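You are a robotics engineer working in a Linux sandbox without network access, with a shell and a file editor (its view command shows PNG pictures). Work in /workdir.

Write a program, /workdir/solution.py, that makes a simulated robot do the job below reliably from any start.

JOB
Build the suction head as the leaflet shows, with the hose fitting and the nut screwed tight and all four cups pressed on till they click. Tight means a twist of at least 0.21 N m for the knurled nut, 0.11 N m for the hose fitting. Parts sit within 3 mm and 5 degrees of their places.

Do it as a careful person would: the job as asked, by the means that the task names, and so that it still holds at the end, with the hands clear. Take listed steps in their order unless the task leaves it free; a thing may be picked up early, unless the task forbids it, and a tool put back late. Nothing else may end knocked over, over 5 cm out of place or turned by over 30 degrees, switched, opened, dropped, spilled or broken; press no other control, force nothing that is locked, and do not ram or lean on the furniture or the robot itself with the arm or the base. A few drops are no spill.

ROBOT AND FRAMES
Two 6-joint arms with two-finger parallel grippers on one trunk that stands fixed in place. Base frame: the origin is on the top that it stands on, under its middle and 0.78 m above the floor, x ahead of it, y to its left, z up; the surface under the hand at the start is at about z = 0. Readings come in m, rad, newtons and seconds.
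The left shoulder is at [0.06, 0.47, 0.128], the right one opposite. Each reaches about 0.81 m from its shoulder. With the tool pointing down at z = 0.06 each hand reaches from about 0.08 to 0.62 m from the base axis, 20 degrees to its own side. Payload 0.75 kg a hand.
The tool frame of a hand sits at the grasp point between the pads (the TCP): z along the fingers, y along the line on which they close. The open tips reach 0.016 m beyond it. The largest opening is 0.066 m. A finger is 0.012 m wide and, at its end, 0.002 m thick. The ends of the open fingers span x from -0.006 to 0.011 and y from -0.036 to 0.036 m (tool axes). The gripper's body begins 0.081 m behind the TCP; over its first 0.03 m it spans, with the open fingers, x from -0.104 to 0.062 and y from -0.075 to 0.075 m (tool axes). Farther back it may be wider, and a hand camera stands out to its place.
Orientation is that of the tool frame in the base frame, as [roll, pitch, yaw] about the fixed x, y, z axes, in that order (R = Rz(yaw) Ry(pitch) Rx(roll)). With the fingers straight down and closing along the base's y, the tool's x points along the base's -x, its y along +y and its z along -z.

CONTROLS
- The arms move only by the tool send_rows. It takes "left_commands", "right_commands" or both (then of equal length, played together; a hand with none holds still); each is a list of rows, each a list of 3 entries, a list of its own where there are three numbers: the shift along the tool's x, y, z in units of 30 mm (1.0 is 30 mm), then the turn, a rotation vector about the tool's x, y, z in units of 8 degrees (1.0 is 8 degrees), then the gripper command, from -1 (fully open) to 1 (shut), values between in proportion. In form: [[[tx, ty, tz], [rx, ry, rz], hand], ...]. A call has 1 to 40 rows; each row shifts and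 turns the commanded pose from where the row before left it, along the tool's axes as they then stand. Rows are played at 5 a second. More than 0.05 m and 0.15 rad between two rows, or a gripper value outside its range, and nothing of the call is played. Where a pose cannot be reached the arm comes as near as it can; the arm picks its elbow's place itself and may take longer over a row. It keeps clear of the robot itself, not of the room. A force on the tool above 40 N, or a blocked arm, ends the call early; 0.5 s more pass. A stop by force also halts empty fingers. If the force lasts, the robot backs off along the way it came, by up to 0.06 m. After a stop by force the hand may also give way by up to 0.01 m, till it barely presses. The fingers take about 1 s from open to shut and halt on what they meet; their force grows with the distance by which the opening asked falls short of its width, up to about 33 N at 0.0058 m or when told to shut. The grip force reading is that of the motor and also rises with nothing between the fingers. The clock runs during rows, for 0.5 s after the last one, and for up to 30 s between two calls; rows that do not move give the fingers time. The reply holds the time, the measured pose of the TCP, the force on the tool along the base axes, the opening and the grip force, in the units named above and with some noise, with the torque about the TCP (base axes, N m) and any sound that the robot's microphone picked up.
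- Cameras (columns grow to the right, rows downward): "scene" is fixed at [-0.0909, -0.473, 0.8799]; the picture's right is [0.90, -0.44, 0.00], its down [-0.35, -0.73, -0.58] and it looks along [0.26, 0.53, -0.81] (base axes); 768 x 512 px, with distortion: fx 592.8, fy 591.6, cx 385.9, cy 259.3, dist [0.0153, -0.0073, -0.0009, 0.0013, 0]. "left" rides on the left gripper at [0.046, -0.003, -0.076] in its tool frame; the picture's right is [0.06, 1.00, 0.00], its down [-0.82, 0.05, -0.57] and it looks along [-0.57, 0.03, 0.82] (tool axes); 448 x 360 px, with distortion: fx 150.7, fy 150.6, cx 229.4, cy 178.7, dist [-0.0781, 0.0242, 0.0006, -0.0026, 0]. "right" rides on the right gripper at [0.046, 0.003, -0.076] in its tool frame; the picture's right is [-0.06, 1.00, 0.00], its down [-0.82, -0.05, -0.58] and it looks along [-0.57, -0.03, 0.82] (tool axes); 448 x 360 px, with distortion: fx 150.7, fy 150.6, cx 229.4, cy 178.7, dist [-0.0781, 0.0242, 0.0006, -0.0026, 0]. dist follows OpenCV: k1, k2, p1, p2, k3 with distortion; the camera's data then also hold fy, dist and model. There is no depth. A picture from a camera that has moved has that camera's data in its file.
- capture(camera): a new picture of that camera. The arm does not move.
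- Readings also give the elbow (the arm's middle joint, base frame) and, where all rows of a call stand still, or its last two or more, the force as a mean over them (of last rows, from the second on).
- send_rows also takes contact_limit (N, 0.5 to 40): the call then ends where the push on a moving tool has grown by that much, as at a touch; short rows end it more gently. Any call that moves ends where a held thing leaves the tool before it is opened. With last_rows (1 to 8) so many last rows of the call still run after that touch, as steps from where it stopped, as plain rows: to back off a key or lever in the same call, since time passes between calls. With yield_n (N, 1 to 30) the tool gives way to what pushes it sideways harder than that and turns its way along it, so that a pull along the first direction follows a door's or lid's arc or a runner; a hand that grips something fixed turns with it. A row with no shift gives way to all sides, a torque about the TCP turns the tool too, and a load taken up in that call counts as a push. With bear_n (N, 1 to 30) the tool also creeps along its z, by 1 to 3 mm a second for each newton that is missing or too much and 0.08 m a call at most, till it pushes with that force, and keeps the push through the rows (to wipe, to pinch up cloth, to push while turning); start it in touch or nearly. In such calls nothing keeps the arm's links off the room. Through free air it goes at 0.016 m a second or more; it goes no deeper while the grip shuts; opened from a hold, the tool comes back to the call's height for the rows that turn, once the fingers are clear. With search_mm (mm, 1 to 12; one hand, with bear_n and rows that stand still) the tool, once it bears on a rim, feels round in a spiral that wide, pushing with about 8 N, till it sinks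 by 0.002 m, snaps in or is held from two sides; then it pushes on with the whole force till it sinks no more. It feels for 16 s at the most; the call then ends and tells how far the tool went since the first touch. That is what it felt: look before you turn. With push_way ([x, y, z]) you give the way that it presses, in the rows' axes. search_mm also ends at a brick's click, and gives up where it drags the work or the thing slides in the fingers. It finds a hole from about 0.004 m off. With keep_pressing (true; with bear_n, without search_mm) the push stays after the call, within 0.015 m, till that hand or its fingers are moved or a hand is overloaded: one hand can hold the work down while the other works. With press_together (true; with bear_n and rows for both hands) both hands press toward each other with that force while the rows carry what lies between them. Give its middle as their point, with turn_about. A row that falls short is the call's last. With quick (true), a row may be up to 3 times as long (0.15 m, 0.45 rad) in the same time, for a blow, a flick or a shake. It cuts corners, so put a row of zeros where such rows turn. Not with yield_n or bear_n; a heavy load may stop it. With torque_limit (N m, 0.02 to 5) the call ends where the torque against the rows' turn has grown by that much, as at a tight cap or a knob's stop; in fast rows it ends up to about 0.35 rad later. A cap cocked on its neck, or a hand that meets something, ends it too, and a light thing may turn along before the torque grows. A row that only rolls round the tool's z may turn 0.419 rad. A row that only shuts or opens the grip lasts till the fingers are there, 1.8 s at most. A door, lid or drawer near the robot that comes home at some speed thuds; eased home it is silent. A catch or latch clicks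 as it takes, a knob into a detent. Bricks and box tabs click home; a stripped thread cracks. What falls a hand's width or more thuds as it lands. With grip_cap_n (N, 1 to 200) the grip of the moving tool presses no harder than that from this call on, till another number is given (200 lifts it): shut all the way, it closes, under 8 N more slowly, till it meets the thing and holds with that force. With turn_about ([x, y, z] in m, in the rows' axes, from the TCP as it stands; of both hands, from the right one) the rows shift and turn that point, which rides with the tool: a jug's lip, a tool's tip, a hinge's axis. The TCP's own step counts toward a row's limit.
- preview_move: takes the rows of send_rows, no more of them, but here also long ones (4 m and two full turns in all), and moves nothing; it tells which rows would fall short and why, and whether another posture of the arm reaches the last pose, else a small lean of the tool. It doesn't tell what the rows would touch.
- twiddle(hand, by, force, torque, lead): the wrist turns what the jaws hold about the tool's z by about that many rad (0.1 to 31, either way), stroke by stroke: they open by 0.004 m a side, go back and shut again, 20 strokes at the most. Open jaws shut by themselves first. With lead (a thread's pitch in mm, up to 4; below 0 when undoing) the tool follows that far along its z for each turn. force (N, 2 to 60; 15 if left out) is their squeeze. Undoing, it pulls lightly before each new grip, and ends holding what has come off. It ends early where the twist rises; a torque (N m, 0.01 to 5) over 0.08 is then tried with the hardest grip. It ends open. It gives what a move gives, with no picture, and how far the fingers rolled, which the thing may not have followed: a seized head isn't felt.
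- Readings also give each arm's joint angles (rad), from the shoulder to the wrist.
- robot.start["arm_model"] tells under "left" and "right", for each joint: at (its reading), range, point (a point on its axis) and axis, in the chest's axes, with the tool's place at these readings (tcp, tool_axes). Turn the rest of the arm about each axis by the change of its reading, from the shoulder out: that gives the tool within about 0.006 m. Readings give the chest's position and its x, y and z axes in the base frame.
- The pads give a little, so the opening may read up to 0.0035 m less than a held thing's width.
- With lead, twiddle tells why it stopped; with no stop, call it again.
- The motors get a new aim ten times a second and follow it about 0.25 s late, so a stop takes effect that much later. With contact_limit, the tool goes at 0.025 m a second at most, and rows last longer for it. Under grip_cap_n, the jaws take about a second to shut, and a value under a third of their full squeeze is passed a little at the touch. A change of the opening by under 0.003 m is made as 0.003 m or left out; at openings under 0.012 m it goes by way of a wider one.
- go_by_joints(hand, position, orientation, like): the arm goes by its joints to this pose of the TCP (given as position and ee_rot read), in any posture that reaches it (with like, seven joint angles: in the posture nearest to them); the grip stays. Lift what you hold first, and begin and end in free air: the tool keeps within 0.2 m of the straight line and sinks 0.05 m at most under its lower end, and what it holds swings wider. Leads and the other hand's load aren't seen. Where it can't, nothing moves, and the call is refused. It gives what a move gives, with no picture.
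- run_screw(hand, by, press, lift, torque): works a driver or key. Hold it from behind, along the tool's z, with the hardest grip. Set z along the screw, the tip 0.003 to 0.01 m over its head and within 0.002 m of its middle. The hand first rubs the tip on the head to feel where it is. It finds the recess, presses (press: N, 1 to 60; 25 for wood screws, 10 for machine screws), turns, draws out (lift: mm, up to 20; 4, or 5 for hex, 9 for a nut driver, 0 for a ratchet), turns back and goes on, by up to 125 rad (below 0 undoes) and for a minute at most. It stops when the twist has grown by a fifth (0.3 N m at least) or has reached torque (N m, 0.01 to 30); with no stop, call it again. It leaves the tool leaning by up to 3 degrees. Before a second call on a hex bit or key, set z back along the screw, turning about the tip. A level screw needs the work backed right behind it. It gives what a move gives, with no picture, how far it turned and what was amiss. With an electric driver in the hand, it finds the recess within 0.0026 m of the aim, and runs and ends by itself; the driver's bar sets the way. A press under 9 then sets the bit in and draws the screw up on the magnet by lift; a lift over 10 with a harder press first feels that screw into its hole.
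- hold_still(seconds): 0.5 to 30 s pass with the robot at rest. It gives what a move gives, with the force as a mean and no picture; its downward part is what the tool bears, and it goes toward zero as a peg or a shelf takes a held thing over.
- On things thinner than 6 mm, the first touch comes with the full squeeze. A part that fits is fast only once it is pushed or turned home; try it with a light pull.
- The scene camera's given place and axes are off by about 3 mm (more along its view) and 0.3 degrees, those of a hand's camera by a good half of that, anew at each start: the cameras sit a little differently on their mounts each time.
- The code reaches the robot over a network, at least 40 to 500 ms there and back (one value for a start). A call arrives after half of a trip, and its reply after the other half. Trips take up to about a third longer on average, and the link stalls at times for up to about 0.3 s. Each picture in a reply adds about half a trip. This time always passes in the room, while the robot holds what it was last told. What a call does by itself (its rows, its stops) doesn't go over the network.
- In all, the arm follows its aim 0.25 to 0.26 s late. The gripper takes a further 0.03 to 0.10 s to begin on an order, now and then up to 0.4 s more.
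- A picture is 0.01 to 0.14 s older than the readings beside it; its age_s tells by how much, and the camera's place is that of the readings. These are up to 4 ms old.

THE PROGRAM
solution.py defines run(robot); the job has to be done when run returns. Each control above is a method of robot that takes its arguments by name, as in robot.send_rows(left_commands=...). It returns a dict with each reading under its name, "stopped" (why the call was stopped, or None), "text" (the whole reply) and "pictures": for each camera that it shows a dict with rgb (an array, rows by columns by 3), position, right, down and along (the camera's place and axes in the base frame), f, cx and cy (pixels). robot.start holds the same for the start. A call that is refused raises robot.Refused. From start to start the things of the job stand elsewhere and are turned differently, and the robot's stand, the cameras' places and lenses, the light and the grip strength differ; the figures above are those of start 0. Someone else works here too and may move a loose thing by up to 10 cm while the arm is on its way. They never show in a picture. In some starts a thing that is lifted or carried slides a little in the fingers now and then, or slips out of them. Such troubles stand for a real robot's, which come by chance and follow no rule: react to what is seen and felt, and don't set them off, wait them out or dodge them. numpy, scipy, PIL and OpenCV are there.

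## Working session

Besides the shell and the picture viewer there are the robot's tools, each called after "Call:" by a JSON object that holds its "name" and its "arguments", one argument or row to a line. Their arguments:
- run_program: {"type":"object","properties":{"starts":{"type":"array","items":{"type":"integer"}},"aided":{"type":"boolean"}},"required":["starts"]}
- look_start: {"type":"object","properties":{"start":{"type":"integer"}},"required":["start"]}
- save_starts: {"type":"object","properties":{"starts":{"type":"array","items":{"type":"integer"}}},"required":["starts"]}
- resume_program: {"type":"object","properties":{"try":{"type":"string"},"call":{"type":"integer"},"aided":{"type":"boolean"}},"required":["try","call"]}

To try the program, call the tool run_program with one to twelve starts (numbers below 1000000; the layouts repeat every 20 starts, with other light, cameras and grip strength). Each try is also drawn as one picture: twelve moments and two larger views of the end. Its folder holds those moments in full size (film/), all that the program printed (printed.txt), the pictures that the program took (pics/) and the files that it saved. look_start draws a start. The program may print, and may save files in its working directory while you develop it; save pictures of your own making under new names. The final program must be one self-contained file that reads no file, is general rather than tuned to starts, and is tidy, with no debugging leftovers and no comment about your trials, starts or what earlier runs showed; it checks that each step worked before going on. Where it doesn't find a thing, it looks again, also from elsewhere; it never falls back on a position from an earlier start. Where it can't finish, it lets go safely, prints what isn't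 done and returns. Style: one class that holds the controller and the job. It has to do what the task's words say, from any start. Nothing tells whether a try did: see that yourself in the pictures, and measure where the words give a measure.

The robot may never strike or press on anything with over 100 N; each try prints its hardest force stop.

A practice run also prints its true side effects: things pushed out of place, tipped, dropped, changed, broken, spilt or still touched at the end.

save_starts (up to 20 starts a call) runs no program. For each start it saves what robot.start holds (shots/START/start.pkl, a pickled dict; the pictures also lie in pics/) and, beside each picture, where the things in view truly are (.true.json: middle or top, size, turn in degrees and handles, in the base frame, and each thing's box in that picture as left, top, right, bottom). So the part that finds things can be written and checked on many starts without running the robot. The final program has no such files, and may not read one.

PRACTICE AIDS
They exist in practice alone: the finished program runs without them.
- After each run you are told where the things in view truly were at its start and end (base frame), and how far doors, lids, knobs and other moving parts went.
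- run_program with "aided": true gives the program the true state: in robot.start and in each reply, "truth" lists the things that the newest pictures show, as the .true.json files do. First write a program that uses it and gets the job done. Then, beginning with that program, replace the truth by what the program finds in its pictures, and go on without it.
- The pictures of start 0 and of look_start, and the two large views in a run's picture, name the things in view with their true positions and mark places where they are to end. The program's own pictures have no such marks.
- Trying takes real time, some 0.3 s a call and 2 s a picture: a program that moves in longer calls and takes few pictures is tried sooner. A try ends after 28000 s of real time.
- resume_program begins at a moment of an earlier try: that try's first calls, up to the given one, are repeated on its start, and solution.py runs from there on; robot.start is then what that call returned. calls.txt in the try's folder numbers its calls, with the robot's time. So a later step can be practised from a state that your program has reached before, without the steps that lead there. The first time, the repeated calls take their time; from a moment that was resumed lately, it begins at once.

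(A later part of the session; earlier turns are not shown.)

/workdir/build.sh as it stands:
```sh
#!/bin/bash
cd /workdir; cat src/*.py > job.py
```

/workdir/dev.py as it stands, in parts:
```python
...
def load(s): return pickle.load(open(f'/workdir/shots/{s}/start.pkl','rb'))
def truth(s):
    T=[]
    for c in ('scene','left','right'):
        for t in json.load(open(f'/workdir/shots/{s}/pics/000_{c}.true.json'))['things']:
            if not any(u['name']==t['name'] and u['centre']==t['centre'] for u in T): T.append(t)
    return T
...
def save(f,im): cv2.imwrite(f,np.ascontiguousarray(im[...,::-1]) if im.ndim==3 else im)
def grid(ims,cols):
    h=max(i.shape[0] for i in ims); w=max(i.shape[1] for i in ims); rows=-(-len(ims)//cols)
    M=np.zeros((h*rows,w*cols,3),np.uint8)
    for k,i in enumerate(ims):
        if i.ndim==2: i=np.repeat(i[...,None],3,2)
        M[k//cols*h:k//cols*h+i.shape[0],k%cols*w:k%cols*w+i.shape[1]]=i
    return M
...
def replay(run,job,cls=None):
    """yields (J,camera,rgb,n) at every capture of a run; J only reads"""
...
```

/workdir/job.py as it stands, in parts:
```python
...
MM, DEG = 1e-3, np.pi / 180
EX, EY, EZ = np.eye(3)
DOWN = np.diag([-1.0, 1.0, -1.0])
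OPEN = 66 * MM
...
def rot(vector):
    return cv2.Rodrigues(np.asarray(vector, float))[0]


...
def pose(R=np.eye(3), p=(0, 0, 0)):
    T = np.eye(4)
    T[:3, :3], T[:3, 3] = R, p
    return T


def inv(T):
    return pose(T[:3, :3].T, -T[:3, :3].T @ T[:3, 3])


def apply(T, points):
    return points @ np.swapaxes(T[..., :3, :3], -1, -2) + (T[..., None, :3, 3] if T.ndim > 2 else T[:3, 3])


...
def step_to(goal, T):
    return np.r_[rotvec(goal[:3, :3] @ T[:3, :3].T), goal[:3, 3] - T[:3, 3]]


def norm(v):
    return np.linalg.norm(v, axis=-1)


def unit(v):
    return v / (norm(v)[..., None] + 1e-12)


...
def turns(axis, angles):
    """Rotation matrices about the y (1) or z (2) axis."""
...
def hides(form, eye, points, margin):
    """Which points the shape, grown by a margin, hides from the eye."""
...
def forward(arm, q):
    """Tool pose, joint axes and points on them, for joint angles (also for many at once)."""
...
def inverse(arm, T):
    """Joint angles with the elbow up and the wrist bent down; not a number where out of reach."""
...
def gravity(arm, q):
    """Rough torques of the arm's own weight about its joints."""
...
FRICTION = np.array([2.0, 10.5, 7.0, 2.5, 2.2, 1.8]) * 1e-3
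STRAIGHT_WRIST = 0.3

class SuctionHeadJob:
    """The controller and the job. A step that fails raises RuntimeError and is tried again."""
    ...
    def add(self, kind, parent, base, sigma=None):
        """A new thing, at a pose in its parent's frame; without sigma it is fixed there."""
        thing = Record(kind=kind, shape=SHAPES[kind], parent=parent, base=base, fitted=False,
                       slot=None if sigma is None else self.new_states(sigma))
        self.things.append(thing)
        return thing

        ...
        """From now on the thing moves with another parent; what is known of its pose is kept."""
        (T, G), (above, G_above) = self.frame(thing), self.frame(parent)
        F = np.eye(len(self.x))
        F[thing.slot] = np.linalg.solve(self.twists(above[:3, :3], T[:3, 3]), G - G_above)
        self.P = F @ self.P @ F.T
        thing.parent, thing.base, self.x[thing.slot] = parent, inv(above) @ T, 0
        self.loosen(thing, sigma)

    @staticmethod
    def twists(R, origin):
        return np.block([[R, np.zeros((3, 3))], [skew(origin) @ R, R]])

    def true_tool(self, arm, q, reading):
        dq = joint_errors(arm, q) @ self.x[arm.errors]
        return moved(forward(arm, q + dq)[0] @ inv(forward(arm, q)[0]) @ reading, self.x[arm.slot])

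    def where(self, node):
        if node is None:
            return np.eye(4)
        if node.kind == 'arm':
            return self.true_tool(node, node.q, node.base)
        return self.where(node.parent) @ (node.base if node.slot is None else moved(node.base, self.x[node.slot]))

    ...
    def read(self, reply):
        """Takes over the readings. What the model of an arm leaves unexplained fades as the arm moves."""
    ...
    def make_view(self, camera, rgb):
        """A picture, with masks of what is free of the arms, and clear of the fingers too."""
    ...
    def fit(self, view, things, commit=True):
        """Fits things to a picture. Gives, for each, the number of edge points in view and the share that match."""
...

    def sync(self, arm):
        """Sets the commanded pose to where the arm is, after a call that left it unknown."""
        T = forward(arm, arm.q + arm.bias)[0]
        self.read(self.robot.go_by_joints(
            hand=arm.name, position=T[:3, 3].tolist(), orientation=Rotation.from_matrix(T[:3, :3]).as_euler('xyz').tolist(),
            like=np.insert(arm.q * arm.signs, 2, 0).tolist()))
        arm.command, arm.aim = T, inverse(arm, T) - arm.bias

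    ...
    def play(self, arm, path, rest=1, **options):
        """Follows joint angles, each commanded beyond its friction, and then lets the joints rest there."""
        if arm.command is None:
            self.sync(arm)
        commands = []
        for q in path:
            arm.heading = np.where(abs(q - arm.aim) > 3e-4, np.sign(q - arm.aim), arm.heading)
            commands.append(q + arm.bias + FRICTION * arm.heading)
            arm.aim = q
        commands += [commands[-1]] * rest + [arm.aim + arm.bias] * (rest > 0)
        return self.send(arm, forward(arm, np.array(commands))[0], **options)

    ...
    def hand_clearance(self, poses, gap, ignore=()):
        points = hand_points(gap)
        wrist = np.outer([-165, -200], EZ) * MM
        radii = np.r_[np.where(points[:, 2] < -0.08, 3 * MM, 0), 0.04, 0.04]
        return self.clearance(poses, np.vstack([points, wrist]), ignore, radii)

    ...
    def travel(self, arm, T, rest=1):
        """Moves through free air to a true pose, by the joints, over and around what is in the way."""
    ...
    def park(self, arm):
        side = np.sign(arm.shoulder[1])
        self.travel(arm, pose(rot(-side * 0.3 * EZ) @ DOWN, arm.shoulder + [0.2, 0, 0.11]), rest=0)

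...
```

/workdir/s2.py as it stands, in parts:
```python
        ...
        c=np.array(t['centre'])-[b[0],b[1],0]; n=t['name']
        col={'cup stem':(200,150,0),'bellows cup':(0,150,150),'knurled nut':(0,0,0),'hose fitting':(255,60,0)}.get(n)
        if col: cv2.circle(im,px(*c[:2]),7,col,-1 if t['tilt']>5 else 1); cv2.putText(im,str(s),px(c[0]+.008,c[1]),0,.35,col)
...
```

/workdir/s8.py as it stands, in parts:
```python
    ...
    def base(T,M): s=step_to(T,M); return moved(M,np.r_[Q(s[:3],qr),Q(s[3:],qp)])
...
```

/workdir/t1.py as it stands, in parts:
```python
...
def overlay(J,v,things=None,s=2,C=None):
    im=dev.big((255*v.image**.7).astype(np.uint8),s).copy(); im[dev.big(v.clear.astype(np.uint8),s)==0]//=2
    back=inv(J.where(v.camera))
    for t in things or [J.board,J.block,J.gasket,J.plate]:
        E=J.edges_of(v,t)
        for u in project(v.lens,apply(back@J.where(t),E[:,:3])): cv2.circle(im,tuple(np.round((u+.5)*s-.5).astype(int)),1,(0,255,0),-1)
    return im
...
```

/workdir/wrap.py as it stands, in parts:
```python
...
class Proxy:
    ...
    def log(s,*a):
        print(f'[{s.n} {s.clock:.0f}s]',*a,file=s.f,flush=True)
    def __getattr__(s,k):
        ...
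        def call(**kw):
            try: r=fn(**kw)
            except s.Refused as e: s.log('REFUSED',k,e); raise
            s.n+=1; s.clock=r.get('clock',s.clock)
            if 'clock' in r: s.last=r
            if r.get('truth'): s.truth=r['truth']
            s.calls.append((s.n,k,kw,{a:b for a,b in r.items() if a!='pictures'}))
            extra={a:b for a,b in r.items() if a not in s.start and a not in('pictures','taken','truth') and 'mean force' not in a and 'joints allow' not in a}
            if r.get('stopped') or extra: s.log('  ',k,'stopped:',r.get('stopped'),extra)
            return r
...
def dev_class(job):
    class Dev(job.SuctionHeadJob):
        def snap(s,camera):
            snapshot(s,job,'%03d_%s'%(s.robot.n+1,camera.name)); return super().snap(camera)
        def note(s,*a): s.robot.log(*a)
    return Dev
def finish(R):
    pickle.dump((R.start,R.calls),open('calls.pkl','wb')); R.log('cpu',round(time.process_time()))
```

View /workdir/v/a.png

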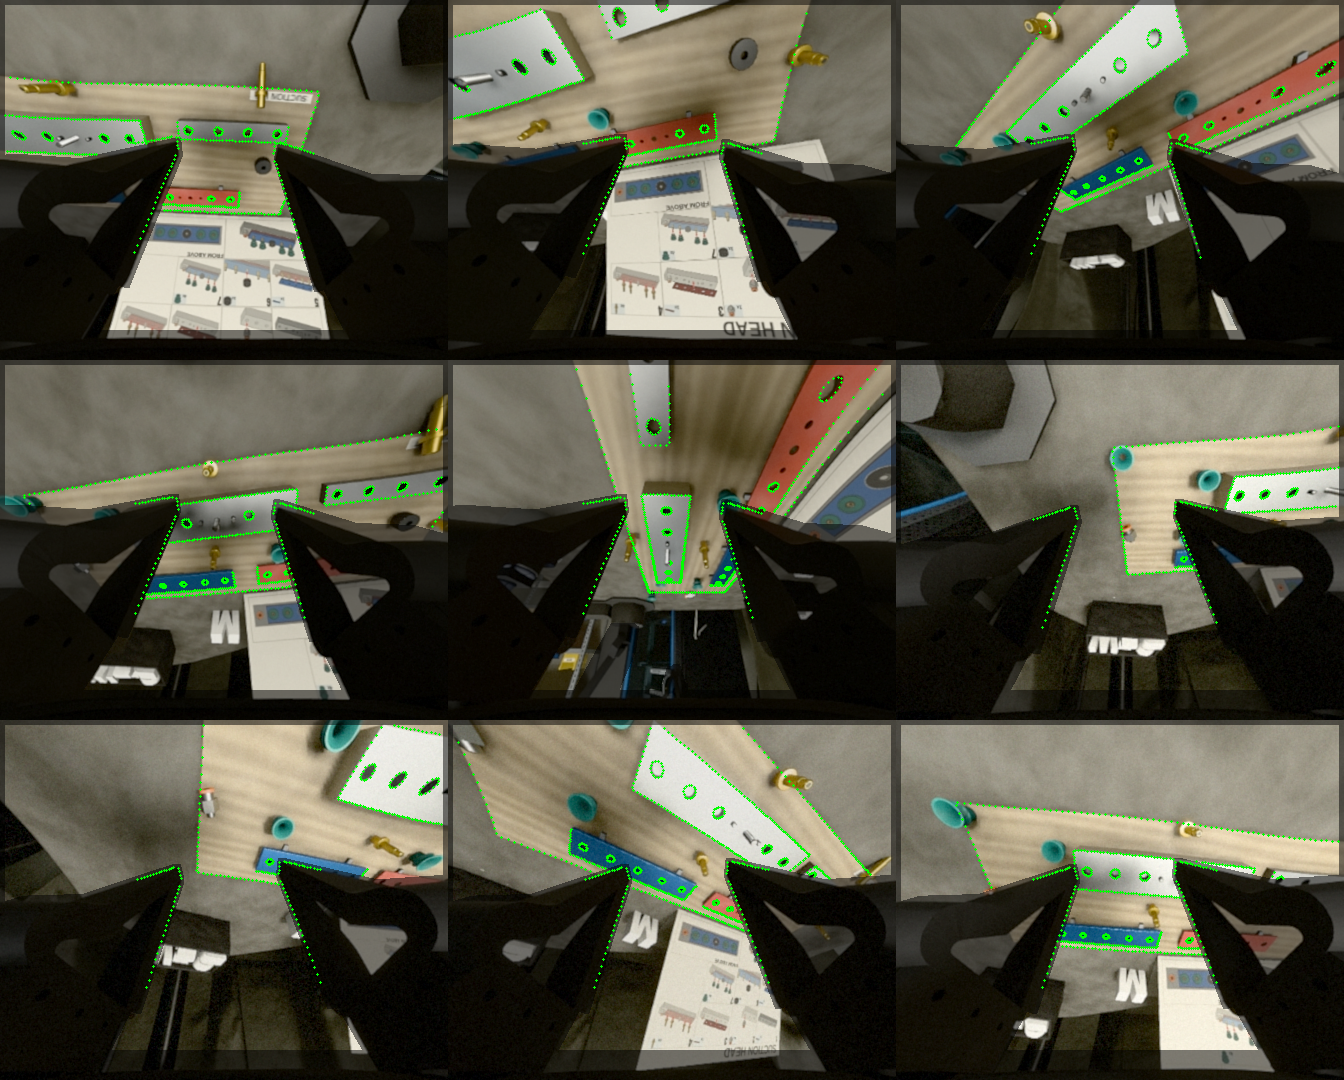

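```bash
cd /workdir; cat > t3.py <<'EOF'
from job import *
import job,dev,time,sys
from t1 import overlay
run=sys.argv[1]; ims=[]
for J,cam,rgb,n in dev.replay(run,job):
    if n in (11,29,60):
        v=J.make_view(cam,rgb); a=cam.parent; v.clear=v.free
        ims.append(overlay(J,v,[a.fingers],s=3)[360:800,330:1060]); print(a.gap,inv(cam.base)[:3,3]*1000,cam.base[:3,3]*1000)
        print(J.fit(v,[a.fingers]),J.x[cam.slot]*1000)
        ims.append(overlay(J,v,[a.fingers],s=3)[360:800,330:1060])
dev.save('v/a.png',dev.grid(ims,2))
EOF
python3 t3.py runs/009_start0
```

```text
0.066 [-0.6 -5.9 89.2] [ 46.3  -1.9 -76.4]
[(76, 1.0)] [-4.4  2.2 -0.8  0.3  0.6 -0.4]
0.066 [-0.6 -5.9 89.2] [ 46.3  -1.9 -76.4]
[(76, 0.9605263157894737)] [-5.3  2.8 -2.   0.3  0.4 -0.5]
0.066 [ 0.7 -5.2 89. ] [ 46.9   2.2 -75.8]
[(76, 0.9473684210526315)] [ 0.8 -0.9 -1.6 -0.6  0.8  0.2]
```

View /workdir/v/a.png

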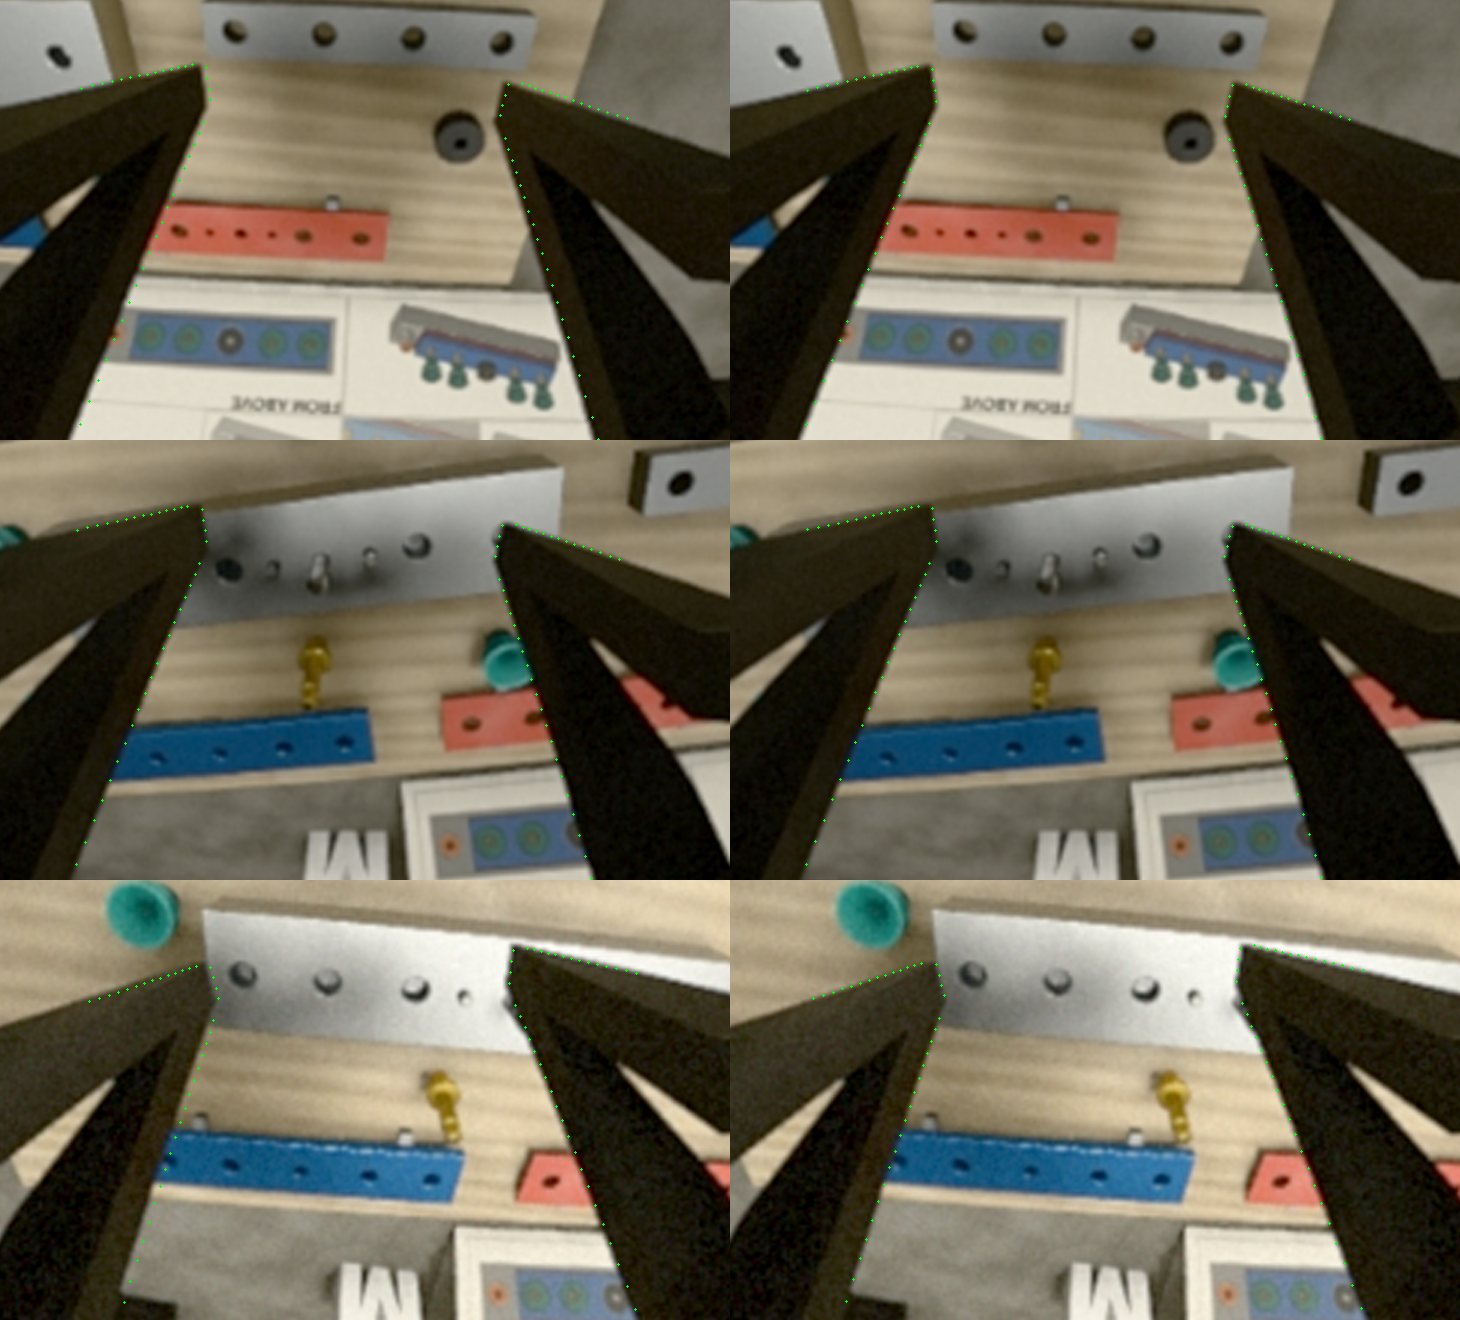

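```bash
cd /workdir; python3 - <<'EOF'
import pickle,numpy as np
np.set_printoptions(precision=2,suppress=True,linewidth=170)
import job,dev
J=job.SuctionHeadJob(job.Record(start=dev.load(0)))
for a in J.arms: print(a.limits.T,a.lengths,a.bend,a.shoulder)
for s in range(20):
    T=dev.truth(s); b=[t for t in T if t['name']=='suction kit board'][0]; k=[t for t in T if t['name']=='manifold block'][0]
    print(s,b['centre'][:2],k['centre'],k['yaw'],k['tilt'],len(T),[ (t['name'][-4:],t['tilt']) for t in T if t['tilt'] and t['name'] not in('manifold block',)])
EOF
cat runs/009_start0/log.txt | head -14
```

```text
[[-3.05 -1.82  0.03 -3.05 -1.83 -3.05]
 [ 3.05  1.22  3.11  3.05  2.2   3.05]] [0.31 0.3  0.2 ] 0.196018875597611 [0.06 0.47 0.13]
[[-3.05 -1.82  0.03 -3.05 -1.83 -3.05]
 [ 3.05  1.22  3.11  3.05  2.2   3.05]] [0.31 0.3  0.2 ] 0.19601575733586643 [ 0.06 -0.47  0.13]
0 [0.288, 0.023] [0.228, -0.022, 0.037] -90.0 0 16 [('stem', 109), ('ting', 90)]
1 [0.342, -0.018] [0.281, -0.002, 0.037] -116.0 0 16 [('stem', 99), (' cup', 72), ('ting', 53)]
2 [0.292, 0.032] [0.232, -0.013, 0.037] -90.0 0 16 [('stem', 99), ('stem', 99), (' cup', 73), (' nut', 25), ('ting', 90)]
3 [0.292, 0.032] [0.232, -0.013, 0.037] -90.0 0 16 [('ting', 90)]
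4 [0.292, -0.018] [0.232, -0.063, 0.037] -90.0 0 16 [('stem', 99), ('stem', 5), ('stem', 99), ('ting', 90)]
5 [0.335, -0.082] [0.217, -0.044, 0.035] 19.0 1 16 [('ting', 90)]
6 [0.292, -0.018] [0.232, -0.063, 0.037] -90.0 0 16 [(' nut', 24), ('ting', 90)]
7 [0.292, -0.018] [0.169, 0.014, 0.035] 117.0 3 16 [('ting', 90)]
8 [0.292, -0.068] [0.158, -0.194, 0.035] -87.0 9 16 [('stem', 99), ('ting', 90)]
9 [0.342, -0.018] [0.212, -0.016, 0.035] 162.0 1 16 [('stem', 99), ('ting', 90)]
10 [0.292, -0.018] [0.232, -0.063, 0.037] -90.0 0 16 [('stem', 99), (' cup', 71), ('ting', 90)]
11 [0.292, 0.032] [0.232, -0.013, 0.037] -90.0 0 16 [('stem', 99), ('ting', 90)]
[2 4s]    send_rows stopped: None {"left joints allow a turn about the tool's z of": [2.618, -3.316]}
[4 6s]    send_rows stopped: None {"right joints allow a turn about the tool's z of": [3.316, -2.618]}
[6 9s]    send_rows stopped: None {"left joints allow a turn about the tool's z of": [4.014, -1.92]}
[7 10s]    send_rows stopped: None {"left joints allow a turn about the tool's z of": [4.014, -1.92]}
[8 11s]    send_rows stopped: None {"left joints allow a turn about the tool's z of": [4.014, -1.92]}
[9 12s]    send_rows stopped: None {"left joints allow a turn about the tool's z of": [4.014, -1.92]}
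[10 14s]    send_rows stopped: None {"left joints allow a turn about the tool's z of": [4.014, -1.92]}
[10 14s] left [-17.6 -11.   -3.5   1.9  -3.3   5.3] 4 0.89 [ 1.2 -8.4 -8.6  0.8 -0.6  0.9] [ 0.   3.1  3.5 -0.1  0.   0. ]
[12 15s]    send_rows stopped: None {"left joints allow a turn about the tool's z of": [3.665, -2.269]}
[13 17s]    send_rows stopped: None {"left joints allow a turn about the tool's z of": [3.665, -2.269]}
[14 18s]    send_rows stopped: None {"left joints allow a turn about the tool's z of": [3.665, -2.269]}
[15 19s]    send_rows stopped: None {"left joints allow a turn about the tool's z of": [3.665, -2.269]}
[16 20s]    send_rows stopped: None {"left joints allow a turn about the tool's z of": [3.665, -2.269]}
[16 20s] left [-7.7 -3.7 -1.3 -0.8  0.1  2.2] 4 1.06 [  0.8 -15.7  -3.1  -0.2   1.3   0.1] [ 0.   4.3  3.7 -0.1  0.2 -0. ]Traceback (most recent call last):
  File "<stdin>", line 7, in <module>
IndexError: list index out of range
```

```bash
cd /workdir; python3 - <<'EOF'
import re
p='wrap.py'; s=open(p).read()
s=s.replace("'joints allow' not in a}","'joints allow' not in a and 'allow a turn' not in a}")
open(p,'w').write(s)
p='src/d_move.py'; s=open(p).read()
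s=s.replace("""        T = forward(arm, arm.q + arm.bias)[0]
""","""        T = forward(arm, arm.q + self.sag(arm, arm.q))[0]
""").replace("arm.command, arm.aim = T, inverse(arm, T) - arm.bias","arm.command, arm.aim = T, inverse(arm, T) - self.sag(arm, arm.q)")
s=s.replace("commands.append(q + arm.bias + FRICTION * arm.heading)","commands.append(q + self.sag(arm, q) + FRICTION * arm.heading)")
s=s.replace("[arm.aim + arm.bias] * (rest > 0)","[arm.aim + self.sag(arm, arm.aim)] * (rest > 0)")
s=s.replace('''    def sync(self, arm):''','''    @staticmethod
    def sag(arm, q):
        """How far the command has to lie from joint angles for the arm to rest at them."""
        return arm.bias - SOFTNESS * gravity(arm, q)

    def sync(self, arm):''')
open(p,'w').write(s)
p='src/b_core.py'; s=open(p).read()
s=s.replace("STRAIGHT_WRIST = 0.3","SOFTNESS = np.array([0, 2.7, 1.75, 0, 0, 0]) * 1e-3\nSTRAIGHT_WRIST = 0.3")
open(p,'w').write(s)
EOF
grep -n "allow" wrap.py
cat > src/e_look.py <<'EOF'

    # ------------------------------------------------------------ looking

    def viewpoint(self, arm, point, side=0.0, ignore=()):
        """The best tool pose for a close look at a point, and its merit; side sets the camera off to one side."""
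        yaw, tilt, span = (a.ravel() for a in np.meshgrid(np.arange(-180, 180, 15) * DEG, np.arange(-10, 41, 10) * DEG,
                                                           [0.125, 0.15, 0.18, 0.23]))
        poses = np.tile(np.eye(4), (len(yaw), 1, 1))
        poses[:, :3, :3] = turns(2, yaw) @ DOWN @ turns(1, -tilt)
        lens = arm.camera.base[:3, 3]
        poses[:, :3, 3] = point - np.einsum('nij,nj->ni', poses[:, :3, :3], lens + span[:, None] * unit(np.array([-0.1, side, 1])))
        q, comfort = self.comfort(arm, poses)
        merit = np.minimum(comfort, 0.25) - 4 * span - 0.3 * abs(tilt) - 0.15 * abs(q - arm.q).max(1)
        for k in np.argsort(-np.where(comfort > 0.1, merit, -9))[:150]:
            if comfort[k] > 0.1 and self.hand_clearance(poses[k:k + 1], OPEN)[0] > 0.015 and not any(
                    hides(thing.shape, *np.split(apply(inv(self.where(thing)), np.array([apply(poses[k], lens), point])), 2), 0)
                    for thing in ()):
                return poses[k], merit[k]
        return None, -9
EOF
./build.sh
cat > solution.py <<'EOF'
import sys; sys.path.insert(0,'/workdir')
import job,wrap,pickle
from job import *
KIND={'cup stem':'stem','bellows cup':'cup','knurled nut':'nut','hose fitting':'fitting'}
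def run(robot):
    R=wrap.Proxy(robot); J=wrap.dev_class(job)(R); seen={}
    def take():
        for t in R.truth or []: seen[(t['name'],tuple(np.round(t['centre'],2)))]=t
    try:
        for a in J.arms: J.park(a)
        v=J.snap(J.scene); take()
        b=[t for t in seen.values() if t['name']=='suction kit board'][0]; J.board.base=pose(p=[*b['centre'][:2],0])
        k=[t for t in seen.values() if t['name']=='manifold block'][0]; J.block.base=pose(rot(EZ*k['yaw']*DEG),[*k['centre'][:2],.04])
        for a,s in zip(J.arms,(1,-1)):
            for x,y,z,yaw,t in ((.19,.26,.17,0,0),(.30,.24,.17,-15,10),(.26,.06,.16,-35,10),(.19,.05,.15,-10,-5),(.24,.17,.12,-90,15)):
                T=pose(rot(EZ*s*yaw*DEG)@DOWN@rot(-EY*t*DEG),[x,s*y-.03,z]); J.travel(a,T); J.snap(a.camera); take()
            J.park(a)
        parts=[]
        for t in seen.values():
            if t['name'] in KIND and all(norm(np.subtract(t['centre'],u['centre']))>.008 for u in parts): parts.append(t)
        for t in parts: J.add('stem' if t['name']=='cup stem' and t['tilt']<20 else 'nut',None,pose(p=np.array(t['centre'])*[1,1,0]+[0,0,.006]))
        looks=[]
        for a,s in zip(J.arms,(1,-1)):
            for t in sorted(parts,key=lambda t:-s*t['centre'][1]):
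                if s*t['centre'][1]>=0:
                    for side in (-.35,.35):
                        T,m=J.viewpoint(a,np.array(t['centre']),side)
                        if T is None: R.log('no view',t); continue
                        try: J.travel(a,T)
                        except RuntimeError as e: R.log(e); continue
                        R.log(a.name,step_to(T,J.where(a))*1000); J.snap(a.camera); looks.append((R.n,t))
            J.park(a)
        pickle.dump((list(seen.values()),parts,looks),open('truth.pkl','wb'))
    finally: wrap.finish(R)
EOF
```

```text
20:            extra={a:b for a,b in r.items() if a not in s.start and a not in('pictures','taken','truth') and 'mean force' not in a and 'joints allow' not in a and 'allow a turn' not in a}
```

Call:
{"name": "run_program", "arguments": {
  "starts": [21],
  "aided": true
}}

```text
start 21: the program crashed; ended at 7 s after 5 calls; force stops 0; side effects: none; picture: runs/013_start21/film.png
truly, at the start (base frame, m): manifold block middle [0.281, -0.002, 0.037], turned -116.0 degrees; fibre gasket middle [0.417, 0.107, 0.016], turned -90.0 degrees; clamp plate middle [0.417, -0.143, 0.018], turned -90.0 degrees; cup stem middle [0.297, 0.295, 0.034], turned -4.0 degrees; cup stem middle [0.351, 0.352, 0.008], turned 163.0 degrees; cup stem middle [0.332, 0.212, 0.034], turned 57.0 degrees; cup stem middle [0.247, 0.32, 0.028], turned 17.0 degrees; bellows cup middle [0.291, -0.257, 0.019], turned 177.0 degrees; bellows cup middle [0.305, -0.323, 0.019], turned 60.0 degrees; bellows cup middle [0.457, -0.31, 0.019], turned 83.0 degrees; bellows cup middle [0.235, -0.371, 0.012], turned -173.0 degrees; knurled nut middle [0.434, 0.248, 0.016], turned 61.0 degrees; hose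 fitting middle [0.204, -0.195, 0.014], turned -171.0 degrees; suction kit board middle [0.342, -0.018, 0.012], turned -90.0 degrees; suction head leaflet middle [0.575, 0.175, 0.133], turned -90.0 degrees; letter m middle [0.561, -0.088, 0.03], turned -98.0 degrees
truly, at the end (base frame, m): manifold block middle [0.281, -0.002, 0.037], turned -116.0 degrees; fibre gasket middle [0.417, 0.107, 0.016], turned -90.0 degrees; clamp plate middle [0.417, -0.143, 0.018], turned -90.0 degrees; cup stem middle [0.297, 0.295, 0.034], turned -4.0 degrees; cup stem middle [0.351, 0.352, 0.008], turned 163.0 degrees; cup stem middle [0.332, 0.212, 0.034], turned 57.0 degrees; cup stem middle [0.247, 0.32, 0.028], turned 17.0 degrees; bellows cup middle [0.291, -0.257, 0.019], turned 177.0 degrees; bellows cup middle [0.305, -0.323, 0.019], turned 60.0 degrees; bellows cup middle [0.457, -0.31, 0.019], turned 83.0 degrees; bellows cup middle [0.235, -0.371, 0.012], turned -173.0 degrees; knurled nut middle [0.434, 0.248, 0.016], turned 61.0 degrees; hose fitting middle [0.204, -0.195, 0.014], turned -171.0 degrees; letter a middle [0.64, -0.364, 0.072], turned -11.0 degrees; letter w middle [0.659, -0.434, 0.072], turned -101.0 degrees; letter r middle [0.641, -0.304, 0.072], turned -101.0 degrees
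Traceback (most recent call last):
  File "solution.py", line 12, in run
    b=[t for t in seen.values() if t['name']=='suction kit board'][0]; J.board.base=pose(p=[*b['centre'][:2],0])
      ~~~~~~~~~~~~~~~~~~~~~~~~~~~~~~~~~~~~~~~~~~~~~~~~~~~~~~~~~~~~^^^
IndexError: list index out of range
```

```bash
cd /workdir; python3 - <<'EOF'
import pickle
st,calls=pickle.load(open('runs/013_start21/calls.pkl','rb'))
print([t['name'] for t in st['truth']])
for n,k,kw,r in calls: print(n,k,list(r.keys())[-4:],[t['name'][:8] for t in r.get('truth',[])])
print(st['truth'][0], st['truth'][3])
EOF
```

```text
['manifold block', 'fibre gasket', 'clamp plate', 'cup stem', 'cup stem', 'cup stem', 'cup stem', 'bellows cup', 'bellows cup', 'bellows cup', 'bellows cup', 'knurled nut', 'hose fitting', 'suction kit board', 'suction head leaflet', 'letter m']
1 go_by_joints ['right_elbow', 'chest position', 'chest axes', 'truth'] ['manifold', 'fibre ga', 'clamp pl', 'cup stem', 'cup stem', 'cup stem', 'cup stem', 'bellows ', 'bellows ', 'bellows ', 'bellows ', 'knurled ', 'hose fit', 'suction ', 'suction ', 'letter m']
2 send_rows ["left joints allow a turn about the tool's z of", 'chest position', 'chest axes', 'truth'] ['manifold', 'fibre ga', 'clamp pl', 'cup stem', 'cup stem', 'cup stem', 'cup stem', 'bellows ', 'bellows ', 'bellows ', 'bellows ', 'knurled ', 'hose fit', 'suction ', 'letter m', 'letter r']
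3 go_by_joints ['right_elbow', 'chest position', 'chest axes', 'truth'] ['manifold', 'fibre ga', 'clamp pl', 'cup stem', 'cup stem', 'cup stem', 'cup stem', 'bellows ', 'bellows ', 'bellows ', 'bellows ', 'knurled ', 'hose fit', 'suction ', 'letter m', 'letter r']
4 send_rows ["right joints allow a turn about the tool's z of", 'chest position', 'chest axes', 'truth'] ['manifold', 'fibre ga', 'clamp pl', 'cup stem', 'cup stem', 'cup stem', 'cup stem', 'bellows ', 'bellows ', 'bellows ', 'bellows ', 'knurled ', 'hose fit', 'letter a', 'letter w', 'letter r']
5 capture ['stopped', 'text', 'taken', 'truth'] ['manifold', 'fibre ga', 'clamp pl', 'cup stem', 'cup stem', 'cup stem', 'cup stem', 'bellows ', 'bellows ', 'bellows ', 'bellows ', 'knurled ', 'hose fit', 'letter a', 'letter w', 'letter r']
{'name': 'manifold block', 'centre': [0.281, -0.002, 0.037], 'size': [0.246, 0.056, 0.061], 'yaw': -116.0, 'tilt': 0, 'foot_top_z': [0.006, 0.067]} {'name': 'cup stem', 'centre': [0.297, 0.295, 0.034], 'size': [0.019, 0.019, 0.056], 'yaw': -4.0, 'tilt': 0, 'foot_top_z': [0.006, 0.062]}
```

```bash
cd /workdir; sed -i 's/    try:\n        for a in J.arms: J.park(a)/X/' solution.py; python3 - <<'EOF'
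s=open('/workdir/solution.py').read()
s=s.replace("    try:\n        for a in J.arms: J.park(a)","    R.truth=robot.start['truth']; take()\n    try:\n        for a in J.arms: J.park(a)")
s=s.replace("b=[t for t in seen.values() if t['name']=='suction kit board'][0]; J.board.base=pose(p=[*b['centre'][:2],0])","b=[t for t in seen.values() if t['name']=='fibre gasket'][0]; J.board.base=pose(p=[b['centre'][0]-.075,b['centre'][1]-.125,0])")
open('/workdir/solution.py','w').write(s)
EOF
```

```text
(no output)
```

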